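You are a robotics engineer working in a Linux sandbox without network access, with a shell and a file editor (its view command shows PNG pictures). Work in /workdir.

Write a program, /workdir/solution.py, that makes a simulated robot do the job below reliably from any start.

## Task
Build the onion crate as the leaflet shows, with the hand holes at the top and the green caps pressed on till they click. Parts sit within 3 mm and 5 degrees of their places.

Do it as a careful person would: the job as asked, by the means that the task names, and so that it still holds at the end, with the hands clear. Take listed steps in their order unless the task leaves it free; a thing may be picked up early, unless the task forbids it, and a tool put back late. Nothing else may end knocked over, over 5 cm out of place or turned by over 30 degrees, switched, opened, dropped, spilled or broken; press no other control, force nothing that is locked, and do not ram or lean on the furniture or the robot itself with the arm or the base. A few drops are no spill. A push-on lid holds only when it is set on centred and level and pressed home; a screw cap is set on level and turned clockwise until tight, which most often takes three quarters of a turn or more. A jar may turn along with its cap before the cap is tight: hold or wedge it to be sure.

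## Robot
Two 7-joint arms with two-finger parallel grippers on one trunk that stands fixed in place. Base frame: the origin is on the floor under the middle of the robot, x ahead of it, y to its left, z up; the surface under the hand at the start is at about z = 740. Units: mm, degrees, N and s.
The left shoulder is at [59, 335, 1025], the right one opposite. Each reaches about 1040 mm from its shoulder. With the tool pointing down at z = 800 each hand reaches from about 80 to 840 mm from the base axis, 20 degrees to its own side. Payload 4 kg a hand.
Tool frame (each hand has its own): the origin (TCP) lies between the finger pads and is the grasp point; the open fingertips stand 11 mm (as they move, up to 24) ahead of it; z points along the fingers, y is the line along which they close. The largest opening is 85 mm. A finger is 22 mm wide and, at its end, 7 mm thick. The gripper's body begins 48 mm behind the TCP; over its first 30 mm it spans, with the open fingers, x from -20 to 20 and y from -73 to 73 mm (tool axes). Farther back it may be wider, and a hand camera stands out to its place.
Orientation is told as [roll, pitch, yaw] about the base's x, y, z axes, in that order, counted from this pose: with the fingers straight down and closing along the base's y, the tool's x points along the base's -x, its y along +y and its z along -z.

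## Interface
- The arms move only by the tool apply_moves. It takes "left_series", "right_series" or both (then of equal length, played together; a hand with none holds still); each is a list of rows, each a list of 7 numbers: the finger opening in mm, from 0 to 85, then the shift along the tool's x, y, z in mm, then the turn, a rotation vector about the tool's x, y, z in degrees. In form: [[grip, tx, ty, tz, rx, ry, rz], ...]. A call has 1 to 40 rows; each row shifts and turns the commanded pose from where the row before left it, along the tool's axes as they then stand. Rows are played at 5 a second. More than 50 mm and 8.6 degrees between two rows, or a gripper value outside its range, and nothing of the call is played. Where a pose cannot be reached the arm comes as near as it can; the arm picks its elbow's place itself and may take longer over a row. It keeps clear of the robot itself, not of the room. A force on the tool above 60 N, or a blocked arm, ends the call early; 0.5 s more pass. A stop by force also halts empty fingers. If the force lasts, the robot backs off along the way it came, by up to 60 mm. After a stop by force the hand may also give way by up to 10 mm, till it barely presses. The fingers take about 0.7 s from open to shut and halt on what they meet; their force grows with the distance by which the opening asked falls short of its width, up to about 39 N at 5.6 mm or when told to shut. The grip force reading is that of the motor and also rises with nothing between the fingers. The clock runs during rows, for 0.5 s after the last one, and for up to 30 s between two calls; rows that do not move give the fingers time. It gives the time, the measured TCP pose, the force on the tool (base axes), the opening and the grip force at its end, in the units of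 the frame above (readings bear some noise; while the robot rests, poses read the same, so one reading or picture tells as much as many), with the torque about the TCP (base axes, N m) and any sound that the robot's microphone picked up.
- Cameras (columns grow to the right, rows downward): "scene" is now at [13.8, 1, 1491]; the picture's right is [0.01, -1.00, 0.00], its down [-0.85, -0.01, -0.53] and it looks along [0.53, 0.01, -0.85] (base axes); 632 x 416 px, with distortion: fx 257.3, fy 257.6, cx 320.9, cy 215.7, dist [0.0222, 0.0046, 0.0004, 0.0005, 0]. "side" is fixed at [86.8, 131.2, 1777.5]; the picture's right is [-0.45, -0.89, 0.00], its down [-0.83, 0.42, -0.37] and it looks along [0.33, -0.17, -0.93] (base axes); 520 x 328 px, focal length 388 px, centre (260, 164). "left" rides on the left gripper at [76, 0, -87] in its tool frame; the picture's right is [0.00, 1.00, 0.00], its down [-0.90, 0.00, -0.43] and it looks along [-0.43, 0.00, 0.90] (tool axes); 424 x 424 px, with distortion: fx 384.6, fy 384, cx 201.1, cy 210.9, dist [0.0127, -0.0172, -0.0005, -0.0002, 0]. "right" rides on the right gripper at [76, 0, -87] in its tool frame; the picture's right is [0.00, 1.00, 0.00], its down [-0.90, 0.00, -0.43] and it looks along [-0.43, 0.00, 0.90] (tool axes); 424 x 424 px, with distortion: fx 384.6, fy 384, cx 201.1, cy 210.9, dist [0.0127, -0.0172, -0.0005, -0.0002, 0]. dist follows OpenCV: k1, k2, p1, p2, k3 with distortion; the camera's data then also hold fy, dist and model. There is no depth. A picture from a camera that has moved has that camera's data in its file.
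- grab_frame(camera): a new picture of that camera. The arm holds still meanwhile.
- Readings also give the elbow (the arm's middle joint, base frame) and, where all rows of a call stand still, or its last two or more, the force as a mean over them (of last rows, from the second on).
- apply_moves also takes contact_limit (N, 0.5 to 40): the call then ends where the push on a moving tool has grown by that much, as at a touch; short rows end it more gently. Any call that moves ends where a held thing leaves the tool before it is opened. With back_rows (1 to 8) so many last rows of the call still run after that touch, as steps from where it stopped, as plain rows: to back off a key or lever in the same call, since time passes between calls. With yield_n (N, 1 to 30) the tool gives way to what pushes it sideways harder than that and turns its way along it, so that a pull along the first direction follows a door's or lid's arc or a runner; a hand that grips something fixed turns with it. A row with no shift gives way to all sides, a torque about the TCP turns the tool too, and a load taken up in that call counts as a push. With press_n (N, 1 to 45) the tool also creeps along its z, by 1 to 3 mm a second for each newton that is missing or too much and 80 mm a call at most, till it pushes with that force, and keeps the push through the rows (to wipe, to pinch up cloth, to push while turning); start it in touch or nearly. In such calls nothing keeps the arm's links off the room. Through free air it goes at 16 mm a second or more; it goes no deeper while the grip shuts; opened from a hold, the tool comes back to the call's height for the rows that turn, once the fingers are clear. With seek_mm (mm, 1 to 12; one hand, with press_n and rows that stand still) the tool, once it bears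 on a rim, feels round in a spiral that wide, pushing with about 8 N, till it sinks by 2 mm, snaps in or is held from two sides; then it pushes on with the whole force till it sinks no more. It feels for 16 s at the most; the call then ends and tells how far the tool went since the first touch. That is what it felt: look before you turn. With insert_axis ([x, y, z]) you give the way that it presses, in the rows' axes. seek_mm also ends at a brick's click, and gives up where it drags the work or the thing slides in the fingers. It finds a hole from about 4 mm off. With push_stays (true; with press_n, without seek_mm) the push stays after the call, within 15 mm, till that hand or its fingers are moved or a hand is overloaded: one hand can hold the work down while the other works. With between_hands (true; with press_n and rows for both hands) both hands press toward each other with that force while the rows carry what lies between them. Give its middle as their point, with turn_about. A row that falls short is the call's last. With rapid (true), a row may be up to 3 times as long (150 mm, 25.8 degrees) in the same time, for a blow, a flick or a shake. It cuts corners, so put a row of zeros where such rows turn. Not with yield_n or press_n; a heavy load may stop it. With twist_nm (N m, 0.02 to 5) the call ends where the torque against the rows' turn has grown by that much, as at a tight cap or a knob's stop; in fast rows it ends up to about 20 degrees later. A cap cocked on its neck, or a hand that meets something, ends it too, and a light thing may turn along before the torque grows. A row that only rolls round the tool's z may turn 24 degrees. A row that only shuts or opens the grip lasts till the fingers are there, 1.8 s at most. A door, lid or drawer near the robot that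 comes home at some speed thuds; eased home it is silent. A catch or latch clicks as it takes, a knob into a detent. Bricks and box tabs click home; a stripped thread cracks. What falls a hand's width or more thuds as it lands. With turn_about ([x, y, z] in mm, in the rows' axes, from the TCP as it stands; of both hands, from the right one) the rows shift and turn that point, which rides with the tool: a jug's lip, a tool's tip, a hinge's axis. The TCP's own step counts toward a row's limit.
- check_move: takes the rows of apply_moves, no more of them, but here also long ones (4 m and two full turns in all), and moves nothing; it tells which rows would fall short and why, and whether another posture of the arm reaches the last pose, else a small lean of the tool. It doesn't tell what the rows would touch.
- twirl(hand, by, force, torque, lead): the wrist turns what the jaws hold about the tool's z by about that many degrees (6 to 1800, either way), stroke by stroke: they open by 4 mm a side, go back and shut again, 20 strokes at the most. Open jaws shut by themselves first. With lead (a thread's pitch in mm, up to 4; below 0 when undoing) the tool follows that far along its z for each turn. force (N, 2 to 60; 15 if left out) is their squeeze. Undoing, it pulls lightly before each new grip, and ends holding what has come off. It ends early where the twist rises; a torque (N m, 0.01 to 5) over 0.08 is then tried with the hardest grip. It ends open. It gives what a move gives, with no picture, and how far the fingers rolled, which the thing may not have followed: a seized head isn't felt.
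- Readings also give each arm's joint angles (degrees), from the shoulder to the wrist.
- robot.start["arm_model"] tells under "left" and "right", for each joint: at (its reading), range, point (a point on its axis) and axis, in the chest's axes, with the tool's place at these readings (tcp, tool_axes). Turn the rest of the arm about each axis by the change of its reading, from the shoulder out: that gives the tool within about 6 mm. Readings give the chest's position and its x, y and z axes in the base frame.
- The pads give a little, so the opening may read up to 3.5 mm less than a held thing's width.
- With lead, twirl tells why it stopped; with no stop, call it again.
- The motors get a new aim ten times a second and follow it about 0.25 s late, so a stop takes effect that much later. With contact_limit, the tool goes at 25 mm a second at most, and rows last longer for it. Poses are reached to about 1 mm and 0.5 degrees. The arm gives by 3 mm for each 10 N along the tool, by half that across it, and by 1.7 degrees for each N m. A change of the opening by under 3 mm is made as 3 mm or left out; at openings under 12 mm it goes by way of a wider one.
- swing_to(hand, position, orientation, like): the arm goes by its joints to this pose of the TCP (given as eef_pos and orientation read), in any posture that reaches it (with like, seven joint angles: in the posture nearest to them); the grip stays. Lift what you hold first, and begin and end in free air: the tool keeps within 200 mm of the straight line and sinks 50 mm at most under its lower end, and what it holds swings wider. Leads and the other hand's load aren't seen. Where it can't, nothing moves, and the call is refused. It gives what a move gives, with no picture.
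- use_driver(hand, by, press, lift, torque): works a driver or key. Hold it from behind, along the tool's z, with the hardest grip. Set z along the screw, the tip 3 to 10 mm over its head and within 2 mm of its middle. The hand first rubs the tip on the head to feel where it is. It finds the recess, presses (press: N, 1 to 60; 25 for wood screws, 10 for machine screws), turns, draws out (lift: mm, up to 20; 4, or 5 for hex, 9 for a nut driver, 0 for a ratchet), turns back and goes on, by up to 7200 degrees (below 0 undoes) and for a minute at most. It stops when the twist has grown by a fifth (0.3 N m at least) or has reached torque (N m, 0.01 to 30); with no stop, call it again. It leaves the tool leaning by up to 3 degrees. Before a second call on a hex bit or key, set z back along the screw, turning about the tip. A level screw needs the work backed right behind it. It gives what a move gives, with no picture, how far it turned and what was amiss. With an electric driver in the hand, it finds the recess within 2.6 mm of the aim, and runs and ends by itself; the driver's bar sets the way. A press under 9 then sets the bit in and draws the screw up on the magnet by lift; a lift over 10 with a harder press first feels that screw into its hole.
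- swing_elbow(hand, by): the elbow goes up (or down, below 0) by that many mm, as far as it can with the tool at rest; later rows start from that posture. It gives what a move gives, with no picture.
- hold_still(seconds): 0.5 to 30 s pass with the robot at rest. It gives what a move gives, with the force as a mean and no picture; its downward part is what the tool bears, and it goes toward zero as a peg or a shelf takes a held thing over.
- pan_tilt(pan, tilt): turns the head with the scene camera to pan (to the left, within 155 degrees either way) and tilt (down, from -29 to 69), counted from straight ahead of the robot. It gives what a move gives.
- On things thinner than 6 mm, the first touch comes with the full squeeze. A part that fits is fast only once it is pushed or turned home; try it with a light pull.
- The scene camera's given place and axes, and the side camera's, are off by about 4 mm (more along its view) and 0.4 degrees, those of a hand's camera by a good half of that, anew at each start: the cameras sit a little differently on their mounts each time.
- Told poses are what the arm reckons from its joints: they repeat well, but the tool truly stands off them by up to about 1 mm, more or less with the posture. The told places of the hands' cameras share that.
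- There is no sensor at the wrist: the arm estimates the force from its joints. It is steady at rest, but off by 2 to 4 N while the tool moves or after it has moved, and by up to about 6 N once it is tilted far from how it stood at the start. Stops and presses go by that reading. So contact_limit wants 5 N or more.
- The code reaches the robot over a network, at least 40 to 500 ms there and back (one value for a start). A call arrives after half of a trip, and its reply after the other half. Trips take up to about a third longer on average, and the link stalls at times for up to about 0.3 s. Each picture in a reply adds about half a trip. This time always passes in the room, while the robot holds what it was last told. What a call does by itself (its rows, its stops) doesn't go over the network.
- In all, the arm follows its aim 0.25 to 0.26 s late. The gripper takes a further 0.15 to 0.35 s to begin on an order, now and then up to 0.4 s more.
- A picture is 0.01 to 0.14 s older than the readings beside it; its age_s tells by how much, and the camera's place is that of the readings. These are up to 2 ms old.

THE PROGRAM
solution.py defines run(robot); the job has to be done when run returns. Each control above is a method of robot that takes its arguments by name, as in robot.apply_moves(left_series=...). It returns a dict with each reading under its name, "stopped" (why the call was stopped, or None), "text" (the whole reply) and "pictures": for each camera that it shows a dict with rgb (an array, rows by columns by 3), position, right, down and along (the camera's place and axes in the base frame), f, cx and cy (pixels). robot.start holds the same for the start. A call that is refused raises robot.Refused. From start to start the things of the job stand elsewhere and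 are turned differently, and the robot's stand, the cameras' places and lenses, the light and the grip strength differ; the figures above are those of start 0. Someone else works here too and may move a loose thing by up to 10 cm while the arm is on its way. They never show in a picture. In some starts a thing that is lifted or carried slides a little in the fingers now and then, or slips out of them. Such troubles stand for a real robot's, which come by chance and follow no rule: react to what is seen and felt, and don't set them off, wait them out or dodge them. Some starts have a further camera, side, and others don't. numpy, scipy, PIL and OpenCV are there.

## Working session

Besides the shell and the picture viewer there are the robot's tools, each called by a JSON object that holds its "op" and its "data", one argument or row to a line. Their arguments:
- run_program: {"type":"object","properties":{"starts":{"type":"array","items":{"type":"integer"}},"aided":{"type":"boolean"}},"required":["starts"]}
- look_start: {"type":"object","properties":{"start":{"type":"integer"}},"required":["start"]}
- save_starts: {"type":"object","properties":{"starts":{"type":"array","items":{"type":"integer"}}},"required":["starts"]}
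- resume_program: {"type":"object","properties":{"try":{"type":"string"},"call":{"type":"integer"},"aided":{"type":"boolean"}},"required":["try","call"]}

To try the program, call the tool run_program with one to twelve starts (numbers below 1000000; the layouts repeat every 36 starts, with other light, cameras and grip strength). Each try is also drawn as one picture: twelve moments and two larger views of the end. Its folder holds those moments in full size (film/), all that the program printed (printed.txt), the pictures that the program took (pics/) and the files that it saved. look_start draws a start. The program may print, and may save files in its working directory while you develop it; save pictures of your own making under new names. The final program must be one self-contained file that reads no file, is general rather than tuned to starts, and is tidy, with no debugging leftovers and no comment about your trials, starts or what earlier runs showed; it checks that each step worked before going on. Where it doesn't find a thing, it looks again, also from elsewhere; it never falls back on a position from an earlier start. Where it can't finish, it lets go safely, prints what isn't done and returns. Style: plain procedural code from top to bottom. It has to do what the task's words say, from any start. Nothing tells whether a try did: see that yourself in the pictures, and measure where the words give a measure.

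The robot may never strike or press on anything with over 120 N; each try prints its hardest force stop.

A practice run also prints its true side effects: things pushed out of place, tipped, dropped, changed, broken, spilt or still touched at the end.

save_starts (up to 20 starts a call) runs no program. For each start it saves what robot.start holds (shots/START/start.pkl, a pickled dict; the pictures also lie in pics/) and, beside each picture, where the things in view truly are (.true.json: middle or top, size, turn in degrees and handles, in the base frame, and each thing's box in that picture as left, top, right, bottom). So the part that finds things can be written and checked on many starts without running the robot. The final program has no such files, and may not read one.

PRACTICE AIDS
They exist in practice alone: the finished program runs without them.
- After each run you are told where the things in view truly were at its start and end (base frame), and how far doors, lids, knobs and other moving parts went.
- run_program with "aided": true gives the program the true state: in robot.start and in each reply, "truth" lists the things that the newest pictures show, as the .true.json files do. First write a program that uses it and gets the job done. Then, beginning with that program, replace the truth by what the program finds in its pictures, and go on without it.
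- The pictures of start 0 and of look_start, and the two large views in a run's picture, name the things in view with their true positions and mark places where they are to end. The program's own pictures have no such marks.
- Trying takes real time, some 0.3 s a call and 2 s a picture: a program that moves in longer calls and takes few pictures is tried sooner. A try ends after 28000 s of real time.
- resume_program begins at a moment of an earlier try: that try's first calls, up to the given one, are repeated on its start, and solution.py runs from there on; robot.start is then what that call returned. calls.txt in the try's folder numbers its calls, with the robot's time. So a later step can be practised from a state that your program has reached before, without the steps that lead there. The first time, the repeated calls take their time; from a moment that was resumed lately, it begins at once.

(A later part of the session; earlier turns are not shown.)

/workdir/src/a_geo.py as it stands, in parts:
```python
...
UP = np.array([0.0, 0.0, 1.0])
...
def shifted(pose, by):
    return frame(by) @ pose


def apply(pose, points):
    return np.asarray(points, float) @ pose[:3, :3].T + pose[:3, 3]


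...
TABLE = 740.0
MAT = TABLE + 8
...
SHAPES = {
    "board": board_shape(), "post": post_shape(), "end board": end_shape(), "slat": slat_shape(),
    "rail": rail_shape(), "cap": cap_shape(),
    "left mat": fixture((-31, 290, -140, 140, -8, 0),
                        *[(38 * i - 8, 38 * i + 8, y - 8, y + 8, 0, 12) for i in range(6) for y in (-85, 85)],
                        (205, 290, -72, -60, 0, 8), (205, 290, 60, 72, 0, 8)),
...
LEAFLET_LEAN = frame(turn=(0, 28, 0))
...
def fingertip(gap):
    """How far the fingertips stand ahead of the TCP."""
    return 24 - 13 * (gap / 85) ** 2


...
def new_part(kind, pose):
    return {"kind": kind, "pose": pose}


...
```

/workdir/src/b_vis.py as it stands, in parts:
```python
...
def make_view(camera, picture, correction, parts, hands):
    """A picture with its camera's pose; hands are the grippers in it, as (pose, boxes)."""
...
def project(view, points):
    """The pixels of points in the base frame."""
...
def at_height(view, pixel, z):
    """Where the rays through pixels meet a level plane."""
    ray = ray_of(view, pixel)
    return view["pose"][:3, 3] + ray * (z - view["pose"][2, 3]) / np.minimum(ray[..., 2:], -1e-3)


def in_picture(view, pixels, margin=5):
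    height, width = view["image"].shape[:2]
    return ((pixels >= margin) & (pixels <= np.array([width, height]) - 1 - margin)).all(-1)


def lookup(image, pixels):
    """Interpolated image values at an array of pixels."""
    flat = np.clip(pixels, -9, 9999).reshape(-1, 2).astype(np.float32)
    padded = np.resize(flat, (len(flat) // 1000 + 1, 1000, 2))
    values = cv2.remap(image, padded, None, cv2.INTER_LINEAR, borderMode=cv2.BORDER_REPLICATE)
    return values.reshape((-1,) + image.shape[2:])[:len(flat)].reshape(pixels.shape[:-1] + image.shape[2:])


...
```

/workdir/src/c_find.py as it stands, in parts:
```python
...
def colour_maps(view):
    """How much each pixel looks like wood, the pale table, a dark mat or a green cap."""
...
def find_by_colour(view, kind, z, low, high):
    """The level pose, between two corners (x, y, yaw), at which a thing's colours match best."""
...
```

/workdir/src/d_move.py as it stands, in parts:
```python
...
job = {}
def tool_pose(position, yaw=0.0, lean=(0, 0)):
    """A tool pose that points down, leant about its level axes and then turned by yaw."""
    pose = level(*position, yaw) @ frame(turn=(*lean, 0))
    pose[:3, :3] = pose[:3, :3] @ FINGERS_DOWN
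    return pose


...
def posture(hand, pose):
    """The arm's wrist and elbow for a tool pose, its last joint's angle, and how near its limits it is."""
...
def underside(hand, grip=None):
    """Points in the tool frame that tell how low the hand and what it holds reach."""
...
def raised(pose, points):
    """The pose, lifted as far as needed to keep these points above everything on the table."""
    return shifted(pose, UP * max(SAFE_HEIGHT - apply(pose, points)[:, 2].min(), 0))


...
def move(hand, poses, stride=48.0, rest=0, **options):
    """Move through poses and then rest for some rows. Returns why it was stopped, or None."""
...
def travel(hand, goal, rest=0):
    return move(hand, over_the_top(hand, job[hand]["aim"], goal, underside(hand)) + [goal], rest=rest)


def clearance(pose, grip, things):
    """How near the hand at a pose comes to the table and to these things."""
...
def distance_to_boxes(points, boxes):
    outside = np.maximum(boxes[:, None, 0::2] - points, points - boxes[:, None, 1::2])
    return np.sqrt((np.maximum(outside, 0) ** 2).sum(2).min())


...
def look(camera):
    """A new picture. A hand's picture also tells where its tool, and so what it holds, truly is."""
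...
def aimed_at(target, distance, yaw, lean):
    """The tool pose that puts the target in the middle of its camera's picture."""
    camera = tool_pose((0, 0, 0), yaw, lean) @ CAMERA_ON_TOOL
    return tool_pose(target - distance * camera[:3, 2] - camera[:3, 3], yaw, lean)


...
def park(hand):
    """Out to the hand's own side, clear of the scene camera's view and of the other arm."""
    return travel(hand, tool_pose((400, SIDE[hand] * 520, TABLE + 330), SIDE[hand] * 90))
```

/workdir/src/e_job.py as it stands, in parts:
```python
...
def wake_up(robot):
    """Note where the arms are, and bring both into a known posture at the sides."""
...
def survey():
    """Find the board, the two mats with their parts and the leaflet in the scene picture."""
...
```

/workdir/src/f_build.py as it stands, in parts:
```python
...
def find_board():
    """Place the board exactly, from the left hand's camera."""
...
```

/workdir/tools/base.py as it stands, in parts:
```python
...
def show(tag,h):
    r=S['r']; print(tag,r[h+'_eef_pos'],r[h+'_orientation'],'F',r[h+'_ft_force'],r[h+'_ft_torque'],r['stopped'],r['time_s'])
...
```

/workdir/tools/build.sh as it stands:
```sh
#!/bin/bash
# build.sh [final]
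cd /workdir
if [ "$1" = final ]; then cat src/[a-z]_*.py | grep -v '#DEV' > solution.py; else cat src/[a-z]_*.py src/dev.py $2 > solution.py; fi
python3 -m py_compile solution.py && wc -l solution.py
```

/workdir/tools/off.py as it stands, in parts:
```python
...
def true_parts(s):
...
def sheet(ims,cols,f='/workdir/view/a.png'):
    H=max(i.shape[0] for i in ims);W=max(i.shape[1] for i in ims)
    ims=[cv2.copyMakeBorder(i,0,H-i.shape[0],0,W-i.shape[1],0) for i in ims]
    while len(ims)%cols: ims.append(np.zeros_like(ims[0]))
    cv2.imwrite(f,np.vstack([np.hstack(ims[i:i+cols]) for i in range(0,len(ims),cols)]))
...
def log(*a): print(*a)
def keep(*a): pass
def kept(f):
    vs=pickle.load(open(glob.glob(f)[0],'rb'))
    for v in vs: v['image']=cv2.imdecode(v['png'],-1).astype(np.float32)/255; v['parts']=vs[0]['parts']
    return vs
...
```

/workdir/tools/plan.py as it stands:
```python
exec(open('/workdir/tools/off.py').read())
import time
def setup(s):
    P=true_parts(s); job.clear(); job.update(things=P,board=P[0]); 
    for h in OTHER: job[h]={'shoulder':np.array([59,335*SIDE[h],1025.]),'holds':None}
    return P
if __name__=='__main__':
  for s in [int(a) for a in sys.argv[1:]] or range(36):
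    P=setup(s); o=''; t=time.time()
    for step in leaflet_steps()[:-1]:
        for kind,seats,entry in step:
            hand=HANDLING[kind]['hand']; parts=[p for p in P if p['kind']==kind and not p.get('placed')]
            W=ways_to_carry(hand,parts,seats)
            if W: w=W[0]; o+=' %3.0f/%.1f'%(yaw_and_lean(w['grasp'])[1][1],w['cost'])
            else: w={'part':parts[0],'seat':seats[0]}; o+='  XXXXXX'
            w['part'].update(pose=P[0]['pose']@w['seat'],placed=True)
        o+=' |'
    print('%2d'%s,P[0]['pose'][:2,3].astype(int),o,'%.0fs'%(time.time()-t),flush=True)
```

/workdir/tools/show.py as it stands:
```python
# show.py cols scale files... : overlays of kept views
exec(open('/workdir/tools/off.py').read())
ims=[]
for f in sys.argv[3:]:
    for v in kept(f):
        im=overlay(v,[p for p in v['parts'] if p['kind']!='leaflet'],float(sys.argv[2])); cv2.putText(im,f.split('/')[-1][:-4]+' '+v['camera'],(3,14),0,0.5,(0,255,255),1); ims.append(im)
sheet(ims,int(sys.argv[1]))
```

```bash
cd /workdir; cut -c1-230 runs/010_start0/log.txt | tail -n +19; tail -7 /tmp/bash_jobs.1000/32e303168b8a/stdout
```

```text
  78.9 board [ 6.23  3.62 -0.31 -0.   -0.01 -0.09] 1.0 [534.78  29.66 757.69  -0.01  -0.   -89.7 ]
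  78.9 way post 0.0 room 35.42 grasp [ 0.  0. 95.] (np.float64(0.0), array([0., 0.])) rolls 46.52 -125.06
  78.9    check 12 None
  78.9    check 6 row 4, 5 (row 4: joint 6 at its end (1 is at the shoulder); short by 19.0 mm and 19.0 degrees; another posture of the arm reaches the last pose)
  78.9    check 3 None
  90.5 take post [ 0.06  0.07  0.   -0.05  0.01  0.4 ] [0.11 0.11 0.02 0.1  0.12 0.51] 0.89 117.82 lag [0.42 0.53 0.85 0.11 0.19 0.51]
  96.1 gripped None 23.9 [-0.9, 1.0, 2.9]
 104.0 held [-0.24 -0.04  0.47  0.03  0.34  0.01] doubt [0.19 0.09 0.24 0.11 0.15 0.31] 0.88 330.19 crate [-0.22  0.69 -0.13 -0.01 -0.02 -0.34] 0.96 watcher [ 0.69 -0.27  0.03  0.02  0.06  0.27]
 108.1 held [-0.04  0.09  0.04  0.06  0.06  0.29] doubt [0.2  0.05 0.28 0.08 0.14 0.33] 0.87 317.62 crate [-0.   -0.31  0.02 -0.01 -0.    0.12] 0.89 watcher [ 0.73 -0.27 -0.22  0.04  0.07  0.17]
 108.1 off [-0.07  0.12 -0.4  -0.09  0.25 -0.58] 0.64
 111.0 held [ 0.01 -0.02 -0.01  0.02  0.04  0.13] doubt [0.21 0.06 0.29 0.09 0.15 0.34] 0.85 317.31 crate [ 0.14  0.1  -0.03 -0.01 -0.01  0.01] 0.93 watcher [ 0.74 -0.2  -0.01  0.03  0.07  0.16]
 111.0 off [ 0.34  0.13 -0.21 -0.06 -0.21 -0.21] 0.45
 114.4 down stopped in row 6 (right hand): the force on the tool changed by as much as was asked; the commanded pose now lies on the row's line, as far along as the tool got short 0.19 moved [  0.4   0.2 -19.3] [-1.4, 0.1, 5.0]  [
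 116.8 press None short -0.01 moved [  0.8   0.7 -19.5] [-5.3, -1.7, 19.7] {'stopped': None, 'time_s': 116.8, 'head pan, tilt': [0.1, 56.0], 'pictures': {}}
 121.3    resync right [ 0.36 -0.76 10.88  0.13 -0.23  0.09] time_s: 121.3
left_eef_pos: [469.8, 35.5, 960.7]
left_orientation: [20.0, -29.4, -65.5]
left_ft_force: [3.8, -0.8, -1.5]
left_mean force: [3.8, -0.81, -1.44]
left_ft_torque: [0.05, 0.35, -0.12]
left_finger_gap: 85.3
left_grasp_force: 0.0
left_joint angles: [6.2, 19.1, -41.4, 118.9, 62.8, 22.7, 143.7]
left_elbow: [193.7, 322.1, 1424.1]
right_eef_pos: [600.2, -76.1, 917.8]
right_orientation: [0.0, -0.7, 90.4]
right_ft_force: [-0.8, 3.2, 1.7]
right_mean force: [-1.11, 2.81, 2.15]
right_ft_torque: [-0.51, -0.29, -0.16]
right_finger_gap: 43.9
right_grasp_force: 0.1
right_joint angles: [38.5, 46.5, 29.7, 63.9, -22.6, 74.6, -100.4]
right_elbow: [304.0, -144.0, 1312.1]
right joints allow a turn about the tool's z of: [90.0, -310.0]
chest position: [0.1, 0.2, 1024.6]
chest axes: [[1.0, 0.0, 0.0], [0.0, 1.0, 0.0], [0.0, 0.0, 1.0]]
head pan, tilt: [0.1, 56.0]
 121.3 placed [ 0.48 -0.22 -0.16  0.06 -0.02 -0.24] [0.24 0.22 0.25 0.14 0.16 0.4 ] 0.84
 121.3 way post 0.88 room 26.71 grasp [ 0.  0. 95.] (np.float64(0.0), array([ 0., 20.])) rolls 92.62 -63.64
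 121.3    check 13 None
 121.3    check 5 None
 135.8 take post [ 0.12 -0.15  0.    0.06 -0.04 -0.49] [0.11 0.11 0.02 0.11 0.12 0.51] 0.91 99.19 lag [ 0.26  0.15 -0.02  0.03 -0.18  0.14]
 141.6 gripped None 23.9 [-1.6, 0.6, 2.7]
 147.4 held [-1.64  0.11  3.17 -0.01  0.42 -0.09] doubt [0.27 0.06 0.27 0.14 0.13 0.31] 0.92 358.81 crate [ 0.75  0.52 -0.01  0.01  0.01  0.24] 0.96 watcher [-0.29  0.27  0.93 -0.02  0.01  0.12]
 151.5 held [ 0.1  -0.01 -0.1  -0.06 -0.16  0.05] doubt [0.33 0.06 0.32 0.15 0.19 0.35] 0.82 268.85 crate [-0.58 -0.81  0.    0.02 -0.01 -0.2 ] 0.96 watcher [ 0.39  0.53  0.48 -0.02  0.01  0.18]
 151.5 off [ 0.07  1.1  -0.51  0.25 -0.32 -0.1 ] 1.19
 154.4 held [-0.06  0.02  0.08  0.    0.14  0.08] doubt [0.31 0.06 0.3  0.15 0.17 0.36] 0.82 275.46 crate [-0.02  0.16  0.01  0.02 -0.02 -0.09] 0.97 watcher [ 0.43  0.56  0.59 -0.03 -0.02  0.19]
 154.4 off [-0.31 -0.64  0.32 -0.3   0.3   0.42] 0.89
 157.4 held [-0.   -0.05 -0.01  0.02  0.01  0.04] doubt [0.31 0.06 0.3  0.16 0.19 0.36] 0.84 270.88 crate [ 0.12 -0.18  0.03  0.02 -0.01  0.03] 0.97 watcher [ 0.46  0.52  0.39 -0.03 -0.02  0.17]
 157.4 off [ 0.56  0.04  0.45  0.15 -0.19 -0.17] 0.64
 160.3 held [-0.04  0.02  0.05 -0.08 -0.15 -0.03] doubt [0.3  0.06 0.3  0.14 0.2  0.36] 0.82 271.54 crate [-0.21  0.32  0.01  0.02 -0.02 -0.06] 0.97 watcher [ 0.35  0.6   0.57 -0.03 -0.03  0.19]
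 160.3 off [-0.45 -0.06 -0.14 -0.23  0.1  -0.11] 0.52
 163.6 down None short 0.26 moved [  0.3   0.8 -19.3] [-3.6, -1.5, 10.2]  ['stopped', 'text', 'time_s', 'chest position', 'chest axes', 'head pan, tilt', 'pictures']
 166.0 press None short 0.16 moved [  0.4   1.  -19.4] [-5.7, -3.5, 20.2] {'stopped': None, 'time_s': 166.0, 'head pan, tilt': [0.1, 56.0], 'pictures': {}}
 170.3    resync right [-3.22 -0.54  8.19 -0.13  0.2   0.02] time_s: 170.3
left_eef_pos: [373.6, 20.4, 962.5]
left_orientation: [-39.3, -28.2, 70.0]
left_ft_force: [3.8, -1.7, -0.6]
left_mean force: [3.85, -1.7, -0.66]
left_ft_torque: [0.12, 0.31, 0.28]
left_finger_gap: 85.3
left_grasp_force: 0.1
left_joint angles: [67.7, 22.7, -9.7, 117.6, 64.2, 59.2, -1.2]
left_elbow: [126.0, 183.1, 1413.0]
right_eef_pos: [600.6, 134.8, 922.4]
right_orientation: [-0.2, 20.0, 180.0]
right_ft_force: [-1.8, 0.2, 2.9]
right_mean force: [-1.88, 0.06, 2.94]
right_ft_torque: [-0.05, -0.3, -0.12]
right_finger_gap: 43.9
right_grasp_force: 0.0
right_joint angles: [58.0, 53.1, 29.5, 52.7, -11.2, 62.9, -38.6]
right_elbow: [244.0, -46.1, 1275.0]
right joints allow a turn about the tool's z of: [30.0, -240.0]
chest position: [0.1, 0.2, 1024.6]
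chest axes: [[1.0, 0.0, 0.0], [0.0, 1.0, 0.0], [0.0, 0.0, 1.0]]
head pan, tilt: [0.1, 56.0]
 170.3 placed [-0.29 -0.07 -0.65  0.   -0.01 -0.45] [0.52 0.3  0.48 0.18 0.3  0.41] 0.87
 170.3 way post 0.11 room 31.95 grasp [ 0.  0. 95.] (np.float64(0.0), array([ 0., 10.])) rolls 81.43 37.83
 170.3    check 10 None
 170.3    check 1 None
 179.9 take post [ 0.22  0.49  0.    0.03  0.02 -0.61] [0.1  0.11 0.02 0.11 0.11 0.49] 0.88 108.51 lag [ 0.35  0.27  0.31  0.35 -0.03  0.24]
 185.7 gripped None 23.9 [-0.8, -0.6, 2.9]
 190.9 held [ 0.02  0.08  0.67  0.37 -0.32 -0.11] doubt [0.22 0.07 0.23 0.09 0.12 0.31] 0.95 306.86 crate [ 0.24 -0.08  0.08 -0.03 -0.   -0.05] 0.91 watcher [-0.16  0.09  0.72 -0.05  0.03  0.14]
 195.2 held [-0.01 -0.01 -0.02  0.02  0.08  0.08] doubt [0.25 0.06 0.26 0.1  0.19 0.34] 0.9 232.06 crate [-0.26 -0.04  0.08  0.01 -0.   -0.12] 0.93 watcher [ 0.19  0.15  0.96 -0.05 -0.    0.14]
 195.2 off [0.78 0.15 0.52 0.08 0.06 0.2 ] 0.93
 198.2 held [ 0.07 -0.01 -0.06 -0.03 -0.04  0.02] doubt [0.25 0.06 0.26 0.1  0.17 0.34] 0.88 236.09 crate [-0.21  0.03  0.05  0.01 -0.    0.02] 0.93 watcher [ 0.22  0.25  1.04 -0.06  0.    0.13]
 198.2 off [-0.55 -0.44 -0.39  0.07 -0.02 -0.34] 0.91
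 201.1 held [-0.06  0.01  0.07 -0.02 -0.02 -0.01] doubt [0.25 0.06 0.26 0.09 0.2  0.35] 0.88 225.98 crate [-0.26 -0.12  0.03  0.01 -0.02 -0.04] 0.92 watcher [ 0.35  0.31  1.14 -0.07  0.    0.12]
 201.1 off [ 0.79  0.82  0.23  0.07 -0.02  0.21] 1.2
 204.1 held [ 0.04 -0.01 -0.06 -0.01 -0.05  0.02] doubt [0.24 0.07 0.26 0.1  0.17 0.34] 0.87 238.49 crate [ 0.66 -0.06  0.06  0.01 -0.    0.01] 0.89 watcher [ 0.26  0.17  0.79 -0.04 -0.02  0.13]
 204.1 off [-0.63  0.1  -0.03  0.06 -0.09  0.17] 0.85
 207.6 down None short 0.07 moved [  0.2  -0.3 -19.6] [-1.9, 0.5, 10.0]  ['stopped', 'text', 'time_s', 'chest position', 'chest axes', 'head pan, tilt', 'pictures']
 210.0 press None short 0.07 moved [  0.4   0.2 -19.6] [-4.1, -2.3, 19.7] {'stopped': None, 'time_s': 210.0, 'head pan, tilt': [0.1, 56.0], 'pictures': {}}
 214.4 placed [-0.18  0.19 -0.48 -0.09  0.09 -0.1 ] [0.27 0.24 0.41 0.15 0.17 0.4 ] 0.9
 214.4 way post 0.0 room 40.38 grasp [ 0.  0. 95.] (np.float64(180.0), array([0., 0.])) rolls -108.3 -47.49
 214.4    check 12 None
 214.4    check 5 None
 228.5 take post [ 0.43 -0.15  0.   -0.02  0.02 -0.4 ] [0.08 0.15 0.02 0.12 0.08 0.42] 0.91 189.33 lag [-0.79 -1.74  6.5  -0.2   0.2   0.21]
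 234.2 gripped None 23.9 [-1.2, 0.2, 1.3]
 239.9 held [-0.    0.37 -1.    0.3  -0.06  0.09] doubt [0.27 0.06 0.25 0.07 0.15 0.28] 0.92 384.12 crate [ 0.38  0.08 -0.   -0.01 -0.04 -0.03] 0.88 watcher [ 0.7   0.29  0.25 -0.03  0.06  0.18]
 244.1 held [-0.36  0.01 -0.13 -0.06  0.22  0.13] doubt [0.2  0.06 0.25 0.07 0.13 0.3 ] 0.91 311.18 crate [-0.59  0.24 -0.08 -0.   -0.02  0.06] 0.83 watcher [ 1.08  0.13  0.32 -0.02  0.1   0.12]
 244.1 off [-1.28 -0.23  0.13  0.1  -0.16 -0.26] 1.71
 247.1 held [ 0.02 -0.01 -0.02 -0.02 -0.    0.04] doubt [0.2  0.06 0.26 0.07 0.14 0.3 ] 0.89 312.75 crate [ 0.11  0.04 -0.07  0.   -0.02 -0.01] 0.83 watcher [ 1.01  0.18  0.37 -0.02  0.1   0.1 ]
 247.1 off [ 0.13  0.12 -0.41  0.07 -0.16  0.21] 0.26
 250.5 down stopped in row 6 (right hand): the force on the tool changed by as much as was asked; the commanded pose now lies on the row's line, as far along as the tool got short 1.09 moved [ -0.2  -0.1 -18.2] [-0.7, -1.3, 5.2]  
 253.0 press None short 0.79 moved [  0.7   0.3 -18.5] [-3.5, -3.3, 19.9] {'stopped': None, 'time_s': 253.0, 'head pan, tilt': [0.1, 56.0], 'pictures': {}}
 257.2    resync right [ 0.11  0.31 15.3   0.18 -0.25 -0.21] time_s: 257.2
left_eef_pos: [314.4, -0.5, 959.9]
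left_orientation: [20.0, -29.5, -50.5]
left_ft_force: [1.3, -1.0, -1.2]
left_mean force: [1.19, -0.98, -1.17]
left_ft_torque: [-0.19, 0.19, 0.06]
left_finger_gap: 85.3
left_grasp_force: 0.0
left_joint angles: [46.9, 13.4, -31.8, 123.9, 60.6, 44.7, 103.0]
left_elbow: [129.1, 265.0, 1434.9]
right_eef_pos: [470.9, -74.7, 913.5]
right_orientation: [0.2, 0.1, -179.5]
right_ft_force: [-0.1, 0.9, -0.5]
right_mean force: [-0.35, 0.78, 0.06]
right_ft_torque: [-0.05, -0.26, -0.11]
right_finger_gap: 43.9
right_grasp_force: 0.0
right_joint angles: [30.1, 30.9, -2.7, 90.4, 2.0, 58.7, -33.0]
right_elbow: [249.0, -226.0, 1386.0]
right joints allow a turn about the tool's z of: [180.0, -260.0]
chest position: [0.1, 0.2, 1024.6]
chest axes: [[1.0, 0.0, 0.0], [0.0, 1.0, 0.0], [0.0, 0.0, 1.0]]
head pan, tilt: [0.1, 56.0]
 257.2 placed [-0.47 -0.08  0.03  0.01  0.2   0.36] [0.27 0.16 0.3  0.09 0.17 0.33] 0.92
 257.2 way end board 0.0 room 19.48 grasp [ 0.  0. 98.] (np.float64(0.0), array([0., 0.])) rolls -116.92 -41.1
 257.2    check 10 None
 257.2    check 8 row 3, 4, 5, 6, 7, 8 (row 3: the arm would meet the other arm; short by 27.0 mm and 21.0 degrees; another posture of the arm reaches the last pose)
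 257.2    check 2 None
 268.8 take end board [ 0.78 -0.32 -0.    0.01 -0.13 -0.12] [0.09 0.26 0.02 0.14 0.11 0.07] 0.87 205.57 lag [-0.67 -1.16 -0.34  0.04  0.29  0.29]
 274.6 gripped None 6.8 [-0.5, 2.3, 3.8]
 280.3 held [-0.8   0.24 -0.91 -0.05 -0.04  0.02] doubt [0.13 0.11 0.26 0.15 0.12 0.15] 0.79 274.72 crate [ 0.74 -0.58 -0.18 -0.01 -0.01 -0.09] 0.97 watcher [ 0.35  0.54 -0.4  -0.08 -0.01  0.22]
 283.6 held [-0.14 -0.04  0.31  0.03  0.06 -0.06] doubt [0.12 0.11 0.28 0.16 0.13 0.16] 0.77 239.64 crate [ 0.   -0.22 -0.27 -0.01 -0.    0.14] 0.94 watcher [ 0.22  0.5  -0.5  -0.08  0.04  0.15]
 283.6 off [ 0.04 -0.72  0.36 -0.2   0.22  0.1 ] 0.82
 286.7 held [-0.09 -0.02 -0.07 -0.08  0.03  0.17] doubt [0.12 0.11 0.27 0.13 0.12 0.15] 0.77 250.88 crate [ 0.34  0.26 -0.14  0.01 -0.04  0.01] 0.95 watcher [ 0.24  0.51 -0.18 -0.09  0.04  0.17]
 286.7 off [ 0.7   0.63  0.41  0.1   0.   -0.12] 1.03
 289.7 held [ 0.06  0.06  0.3   0.11  0.01 -0.06] doubt [0.13 0.12 0.27 0.14 0.16 0.16] 0.81 245.65 crate [-0.53 -0.16 -0.14 -0.03  0.01 -0.06] 0.95 watcher [ 0.47  0.46 -0.34 -0.06  0.05  0.15]
 289.7 off [-0.43  0.15 -0.37  0.    0.07  0.01] 0.46
 296.7 down None short 0.13 moved [   0.1    0.  -106.5] [-2.5, 1.4, 9.8]  ['stopped', 'text', 'time_s', 'chest position', 'chest axes', 'head pan, tilt', 'pictures']
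 299.1 press None short 0.03 moved [   0.6    0.5 -106.6] [-4.7, 0.8, 19.5] {'stopped': None, 'time_s': 299.1, 'head pan, tilt': [0.1, 56.0], 'pictures': {}}
 303.8 placed [-0.1  -1.27  0.55 -0.92 -0.52 -0.08] [0.45 0.11 0.25 0.07 0.22 0.09] 0.84
 303.8 way end board 0.24 room 20.53 grasp [-12.   0.  98.] (np.float64(0.0), array([  0., -10.])) rolls -98.78 118.57
 303.8    check 15 row 15 (row 15: the arm would meet the other arm; short by 60.0 mm and 0.0 degrees; no clear posture reaches the last pose from here; it does with the tool turned by [10.0, 11.0, 2.0] degrees about the base axes
 303.8 way end board 0.24 room 20.53 grasp [12.  0. 98.] (np.float64(0.0), array([ 0., 10.])) rolls -123.91 -61.43
 303.8    check 9 row 9 (row 9: the arm would meet the other arm; short by 60.0 mm and 0.0 degrees; no clear posture reaches the last pose from here; it does with the tool turned by [15.0, 0.0, 3.0] degrees about the base axes)
 303.8 way end board 0.24 room 20.53 grasp [12.  0. 98.] (np.float64(180.0), array([  0., -10.])) rolls 56.09 118.57
 303.8    check 9 row 9 (row 9: the arm would meet the other arm; short by 60.0 mm and 0.0 degrees; no clear posture reaches the last pose from here; it does with the tool turned by [10.0, 11.0, 2.0] degrees about the base axes)
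 303.8 way end board 0.24 room 20.53 grasp [-12.   0.  98.] (np.float64(180.0), array([ 0., 10.])) rolls 81.22 -61.43
 303.8    check 9 row 9 (row 9: the arm would meet the other arm; short by 60.0 mm and 0.0 degrees; no clear posture reaches the last pose from here; it does with the tool turned by [15.0, 0.0, 3.0] degrees about the base axes)
 303.8 way end board 0.32 room 32.11 grasp [ 0.  0. 98.] (np.float64(0.0), array([  0., -10.])) rolls -100.08 120.06
 303.8    check 15 row 15 (row 15: the arm would meet the other arm; short by 61.0 mm and 0.0 degrees; no clear posture reaches the last pose from here; it does with the tool turned by [10.0, 11.0, 2.0] degrees about the base axes
 303.8 way end board 0.32 room 32.11 grasp [ 0.  0. 98.] (np.float64(0.0), array([ 0., 10.])) rolls -123.01 -59.94
 303.8    check 9 row 9 (row 9: the arm would meet the other arm; short by 61.0 mm and 0.0 degrees; no clear posture reaches the last pose from here; it does with the tool turned by [15.0, 0.0, 3.0] degrees about the base axes)
 303.8 way end board 0.32 room 32.11 grasp [ 0.  0. 98.] (np.float64(180.0), array([  0., -10.])) rolls 56.99 120.06
 303.8    check 9 row 9 (row 9: the arm would meet the other arm; short by 61.0 mm and 0.0 degrees; no clear posture reaches the last pose from here; it does with the tool turned by [10.0, 11.0, 2.0] degrees about the base axes)
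 303.8 way end board 0.32 room 32.11 grasp [ 0.  0. 98.] (np.float64(180.0), array([ 0., 10.])) rolls 79.92 -59.94
 303.8    check 9 row 9 (row 9: the arm would meet the other arm; short by 61.0 mm and 0.0 degrees; no clear posture reaches the last pose from here; it does with the tool turned by [15.0, 0.0, 3.0] degrees about the base axes)
29 [541  40]  -10/0.1  20/0.8  10/0.1   0/0.0 |   0/0.0 -10/0.2 |   0/0.8   0/0.8 |   0/0.8   0/1.1 | -10/0.2  XXXXXX |  XXXXXX   0/0.0 | 20s
30 [430 112]    0/0.0   0/0.0 -20/0.9   0/0.0 |   0/0.0  10/0.1 |   0/1.1   0/1.5 |   0/1.8   0/2.4 | -30/1.4  XXXXXX |  XXXXXX   0/0.0 | 21s
31 [ 557 -109]   10/0.1   0/0.0   0/0.0   0/1.2 | -10/0.9   0/0.0 |   0/0.8  20/2.6 |   0/0.7 -10/3.0 |   0/0.0  XXXXXX |  XXXXXX  30/1.5 | 22s
32 [503  29]    0/0.0  20/0.4   0/0.0   0/0.0 |   0/0.0 -10/0.1 |   0/0.8   0/1.0 |   0/1.2   0/1.7 | -10/0.4  XXXXXX |  XXXXXX   0/0.0 | 21s
33 [573  85]  -10/0.4  40/1.9  20/0.4   0/0.0 |   0/0.0 -30/1.0 |   0/0.8   0/0.8 |   0/0.8   0/1.1 | -10/0.3  XXXXXX |  XXXXXX   0/0.0 | 23s
34 [656  44]   20/2.6  40/1.8  30/1.0   0/0.0 |  10/0.1 -30/1.2 |  XXXXXX   0/0.8 |  20/1.4   0/0.7 | -20/1.5  XXXXXX |  XXXXXX   0/0.7 | 21s
35 [626 125]   XXXXXX  20/0.7   0/0.0  40/2.0 |  40/2.6  20/1.0 |   0/0.8  10/0.1 |   0/0.7   0/0.7 |   0/0.7  XXXXXX |  XXXXXX   0/1.0 | 10s
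```

```bash
cd /workdir
cat >> src/c_find.py <<'E'
def floor_at(point):
    """The height of the mat or the table under a point."""
    for mat in (job["left mat"], job["right mat"]):
        box = SHAPES[mat["kind"]]["boxes"][:1]
        if distance_to_boxes(apply(inv(mat["pose"]), [(point[0], point[1], MAT)]), box) < 0.5:
            return MAT
    return TABLE


def green_spots(view):
    """The middles of the caps that lie on the table or on a mat in a picture."""
    xs, ys = np.arange(120.0, 950, 2.5), np.arange(-700.0, 700, 2.5)
    grid = np.stack([*np.meshgrid(xs, ys, indexing="ij"), np.full((len(xs), len(ys)), TABLE + 15)], -1)
    pixels = project(view, grid)
    ahead = (grid - view["pose"][:3, 3]) @ view["pose"][:3, 2] > 20
    green = np.clip(lookup(colour_maps(view)["green"], pixels) / 0.12, 0, 1) * in_picture(view, pixels, 1) * ahead
    green = cv2.GaussianBlur(green.astype(np.float32), (0, 0), 2.6)
    peaks = (green > 0.42) & (green == cv2.dilate(green, np.ones((11, 11))))
    spots = []
    for pixel, point in zip(pixels[peaks], grid[peaks]):
        spot = at_height(view, pixel, floor_at(point) + 11.5)
        x, y, _ = apply(inv(job["leaflet"]["pose"]), point)
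        if (x < 0 or abs(y) > 330) and all(norm(spot - other) > 15 for other in spots):
            spots.append(spot)
    return spots


E
cat > /tmp/t6.py <<'E'
exec(open('/workdir/tools/off.py').read())
ims=[]
for s in range(36):
    st=pickle.load(open(f'shots/{s}/start.pkl','rb'))
    v=make_view('scene',st['pictures']['scene'],np.eye(4),[],[])
    P=true_parts(s); job.update({p['kind']:p for p in P[:3]}); b=P[0]['pose']
    T,sc=find_by_colour(v,'leaflet',740,(b[0,3]+60,b[1,3]-250,-27),(b[0,3]+350,b[1,3]+250,27)); job['leaflet']=new_part('leaflet',T@LEAFLET_LEAN)
    S=green_spots(v)
    print(s,[tuple(int(c) for c in p[:2])+('t',)*int(p[2]<755) for p in S])
E
python3 /tmp/t6.py
cat > /tmp/exp.py <<'E'

def run(robot):
    wake_up(robot)
    survey()
    v=look("scene"); S=green_spots(v); log(S)
    S=[p for p in S if apply(inv(job["right mat"]["pose"]),p)[0]<-50 or abs(apply(inv(job["right mat"]["pose"]),p)[1])>190]
    S.sort(key=lambda p:p[2])
    for p in S[:2]:
        V=[]
        for roll in (-120,0,120):
            poses=[aimed_at(p,235,yaw,(0,0)) for yaw in range(0,360,5)]
            pose=min(poses,key=lambda q:abs(posture("right",q)["roll"]-roll))
            travel("right",raised(pose,underside("right")))
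            if clearance(pose,85,job["things"])>15: move("right",[pose],rest=2)
            V.append(look("right")); V[-1]["target"]=p
        keep("cap",V)
    park("right")
    find_board()
    b=job["board"]["pose"]
    job["left"]["grip"]=50
    top=tool_pose(b[:3,3]+UP*(fingertip(50)+8),90)
    travel("left",top,rest=2)
    log(move("left",[shifted(top,-UP*14)],stride=4,contact_limit=6),job["now"]["left_ft_force"],job["now"]["left_eef_pos"])
    log(move("left",[shifted(job["left"]["aim"],-UP*5)],stride=2,rest=2),job["now"]["left_ft_force"],job["now"]["left_eef_pos"])
    for k in range(3):
        log(move("left",[shifted(job["left"]["aim"],(-25,0,0))],stride=8),job["now"]["left_ft_force"],job["now"]["left_eef_pos"])
    move("left",[shifted(job["left"]["aim"],UP*40)])
    park("left")
E
tools/build.sh dev /tmp/exp.py
```

```text
0 [(333, -285), (382, -126), (392, -345), (494, -208)]
1 [(315, -275), (330, -342), (342, -149), (497, -125, 't')]
2 [(434, -350), (556, -183)]
3 [(333, -280), (340, -139), (391, -15, 't'), (405, -345)]
4 [(288, -198), (325, -308), (338, -231), (444, -370)]
5 [(268, -245), (278, -116), (283, -325), (288, -178)]
6 [(416, -241, 't'), (432, -89), (437, -193), (509, -39)]
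7 [(291, -223, 't'), (340, -333), (346, -487, 't'), (400, -198)]
8 [(352, -303), (382, -191), (402, -330)]
9 [(298, -47), (340, -94), (345, -240), (347, -293)]
10 [(425, -370), (432, -273), (497, -350), (509, -171)]
11 [(454, -74), (479, -250), (521, -134), (598, -290)]
12 [(323, -290), (333, -91), (356, -361, 't'), (360, -161)]
13 [(421, -258, 't'), (422, -305), (427, -126), (462, -55, 't')]
14 [(351, -414, 't'), (365, -250), (502, -290), (502, -156)]
15 [(397, -342), (407, -275), (502, -253), (587, -459, 't')]
16 [(392, -400), (414, -534, 't'), (429, -323), (464, -273)]
17 [(293, -191), (360, -134), (406, -319, 't'), (479, -27)]
18 [(338, -218), (405, -293), (482, -424, 't'), (506, -206)]
19 [(228, -228, 't'), (278, -342), (295, -444), (303, -251)]
20 [(422, -390), (477, -273), (556, -342), (574, -434)]
21 [(293, -313), (337, -191), (381, -369, 't'), (447, -149)]
22 [(405, -238), (434, -280), (454, -402)]
23 [(295, -328), (365, -424), (401, -539, 't')]
24 [(385, -258), (390, -335), (424, -76), (464, -144)]
25 [(313, -335), (318, -206), (369, -87, 't')]
26 [(415, -221), (427, -285), (454, -102, 't')]
27 [(283, -285), (328, -245), (386, -421, 't'), (459, -156)]
28 [(434, -131), (437, -228), (462, -400), (472, -300)]
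29 [(333, -347), (357, -233), (377, -303), (424, -131)]
30 [(246, -253), (265, -139), (270, -76), (303, -293)]
31 [(380, -492), (437, -342), (452, -293), (464, -442)]
32 [(280, -258), (293, -347), (293, -193)]
33 [(377, -176), (377, -86), (400, -280), (489, -361, 't')]
34 [(489, -206), (587, -419, 't'), (603, -131)]
35 [(444, -136), (467, -183), (529, -7, 't'), (595, -319, 't')]
1121 solution.py
```

{"op": "run_program", "data": {
  "starts": [7,25]
}}

```text
start 7: the program ran to its end; ended at 79 s after 37 calls; force stops 0; side effects: none; picture: runs/011_start7/film.png
truly, at the start (base frame, mm): bottom board middle [532.0, -19.0, 749.0], turned -84.0 degrees; slat middle [361.0, 274.0, 765.0], turned -88.0 degrees; slat middle [399.0, 276.0, 765.0], turned -88.0 degrees; slat middle [437.0, 277.0, 765.0], turned -88.0 degrees; slat middle [475.0, 279.0, 765.0], turned -88.0 degrees; slat middle [513.0, 280.0, 765.0], turned -88.0 degrees; slat middle [551.0, 282.0, 765.0], turned -88.0 degrees; top rail middle [583.0, 283.0, 761.0], turned -88.0 degrees; top rail middle [631.0, 285.0, 761.0], turned -88.0 degrees; corner post middle [460.0, -214.0, 820.0], turned -90.0 degrees; corner post middle [460.0, -278.0, 820.0], turned -90.0 degrees; corner post middle [460.0, -342.0, 820.0], turned -90.0 degrees; corner post middle [460.0, -406.0, 820.0], turned -90.0 degrees; end board middle [540.0, -310.0, 799.0], turned -90.0 degrees; end board middle [605.0, -310.0, 799.0], turned -90.0 degrees; ball cap middle [403.0, -206.0, 759.0], turned -37.0 degrees
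truly, at the end (base frame, mm): bottom board middle [523.0, -21.0, 749.0], turned -84.0 degrees; slat middle [361.0, 274.0, 765.0], turned -88.0 degrees; slat middle [399.0, 276.0, 765.0], turned -88.0 degrees; slat middle [437.0, 277.0, 765.0], turned -88.0 degrees; slat middle [475.0, 279.0, 765.0], turned -88.0 degrees; slat middle [513.0, 280.0, 765.0], turned -88.0 degrees; slat middle [551.0, 282.0, 765.0], turned -88.0 degrees; top rail middle [583.0, 283.0, 761.0], turned -88.0 degrees; top rail middle [631.0, 285.0, 761.0], turned -88.0 degrees; corner post middle [460.0, -214.0, 820.0], turned -90.0 degrees; corner post middle [460.0, -278.0, 820.0], turned -90.0 degrees; corner post middle [460.0, -342.0, 820.0], turned -90.0 degrees; corner post middle [460.0, -406.0, 820.0], turned -90.0 degrees; end board middle [540.0, -310.0, 799.0], turned -90.0 degrees; end board middle [605.0, -310.0, 799.0], turned -90.0 degrees; ball cap middle [403.0, -206.0, 759.0], turned -37.0 degrees

start 25: the program ran to its end; ended at 75 s after 37 calls; force stops 0; side effects: none; picture: runs/011_start25/film.png
truly, at the start (base frame, mm): bottom board middle [489.0, 29.0, 749.0], turned -85.0 degrees; slat middle [310.0, 320.0, 765.0], turned -90.0 degrees; slat middle [348.0, 320.0, 765.0], turned -90.0 degrees; slat middle [386.0, 320.0, 765.0], turned -90.0 degrees; slat middle [424.0, 320.0, 765.0], turned -90.0 degrees; slat middle [462.0, 320.0, 765.0], turned -90.0 degrees; slat middle [500.0, 320.0, 765.0], turned -90.0 degrees; top rail middle [532.0, 320.0, 761.0], turned -90.0 degrees; top rail middle [580.0, 320.0, 761.0], turned -90.0 degrees; corner post middle [410.0, -164.0, 820.0], turned -90.0 degrees; corner post middle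 [410.0, -228.0, 820.0], turned -90.0 degrees; corner post middle [410.0, -292.0, 820.0], turned -90.0 degrees; corner post middle [410.0, -356.0, 820.0], turned -90.0 degrees; end board middle [490.0, -260.0, 799.0], turned -90.0 degrees; end board middle [555.0, -260.0, 799.0], turned -90.0 degrees; ball cap middle [358.0, -90.0, 752.0], turned 60.0 degrees
truly, at the end (base frame, mm): bottom board middle [480.0, 29.0, 749.0], turned -84.0 degrees; slat middle [310.0, 320.0, 765.0], turned -90.0 degrees; slat middle [348.0, 320.0, 765.0], turned -90.0 degrees; slat middle [386.0, 320.0, 765.0], turned -90.0 degrees; slat middle [424.0, 320.0, 765.0], turned -90.0 degrees; slat middle [462.0, 320.0, 765.0], turned -90.0 degrees; slat middle [500.0, 320.0, 765.0], turned -90.0 degrees; top rail middle [532.0, 320.0, 761.0], turned -90.0 degrees; top rail middle [580.0, 320.0, 761.0], turned -90.0 degrees; corner post middle [410.0, -164.0, 820.0], turned -90.0 degrees; corner post middle [410.0, -228.0, 820.0], turned -90.0 degrees; corner post middle [410.0, -292.0, 820.0], turned -90.0 degrees; corner post middle [410.0, -356.0, 820.0], turned -90.0 degrees; end board middle [490.0, -260.0, 799.0], turned -90.0 degrees; end board middle [555.0, -260.0, 799.0], turned -90.0 degrees; ball cap middle [358.0, -90.0, 752.0], turned 60.0 degrees
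```

```bash
cd /workdir; tail -n 5 runs/011_start7/log.txt runs/011_start25/log.txt | cut -c1-60,130-; tail -n 3 runs/011_start7/log.txt; cat > /tmp/t7.py <<'E'
exec(open('/workdir/tools/off.py').read())
ims=[]
for f in sorted(glob.glob('runs/011_*/k*cap.pkl')):
    for v in kept(f):
        c=project(v,v['target']).astype(int); im=v['image'][c[1]-45:c[1]+45,c[0]-45:c[0]+45]
        ims.append(cv2.resize((im[::-1,::-1,::-1]**0.7*255).astype(np.uint8),None,fx=2.6,fy=2.6,interpolation=cv2.INTER_CUBIC))
sheet(ims,6)
E
python3 /tmp/t7.py
```

```text
==> runs/011_start7/log.txt <==
  64.8 stopped in row 4 (left hand): the force on the tool cw's line, as far along as the tool got [-0.3, 0.8, 0.0] [528.6, -17.2, 778.8]
  66.6 None [-2.3, 2.5, 7.5] [528.9, -17.3, 778.6]
  68.7 None [-2.6, 1.3, 8.8] [503.1, -18.0, 778.6]
  71.1 None [1.8, 0.6, 9.5] [480.2, -17.7, 778.4]
  73.2 None [1.4, 0.3, 7.1] [455.6, -19.4, 778.3]

==> runs/011_start25/log.txt <==
  61.2 stopped in row 4 (left hand): the force on the tool cw's line, as far along as the tool got [-0.4, 1.4, 2.5] [489.7, 28.5, 778.7]
  63.6 None [-0.4, 2.2, 9.2] [491.0, 28.1, 778.4]
  65.7 None [-0.2, -0.4, 8.7] [466.1, 27.8, 778.3]
  67.6 None [1.1, -0.7, 8.4] [441.6, 27.3, 778.4]
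  69.8 None [1.8, 0.3, 8.4] [416.9, 26.9, 778.1]
  68.7 None [-2.6, 1.3, 8.8] [503.1, -18.0, 778.6]
  71.1 None [1.8, 0.6, 9.5] [480.2, -17.7, 778.4]
  73.2 None [1.4, 0.3, 7.1] [455.6, -19.4, 778.3]
```

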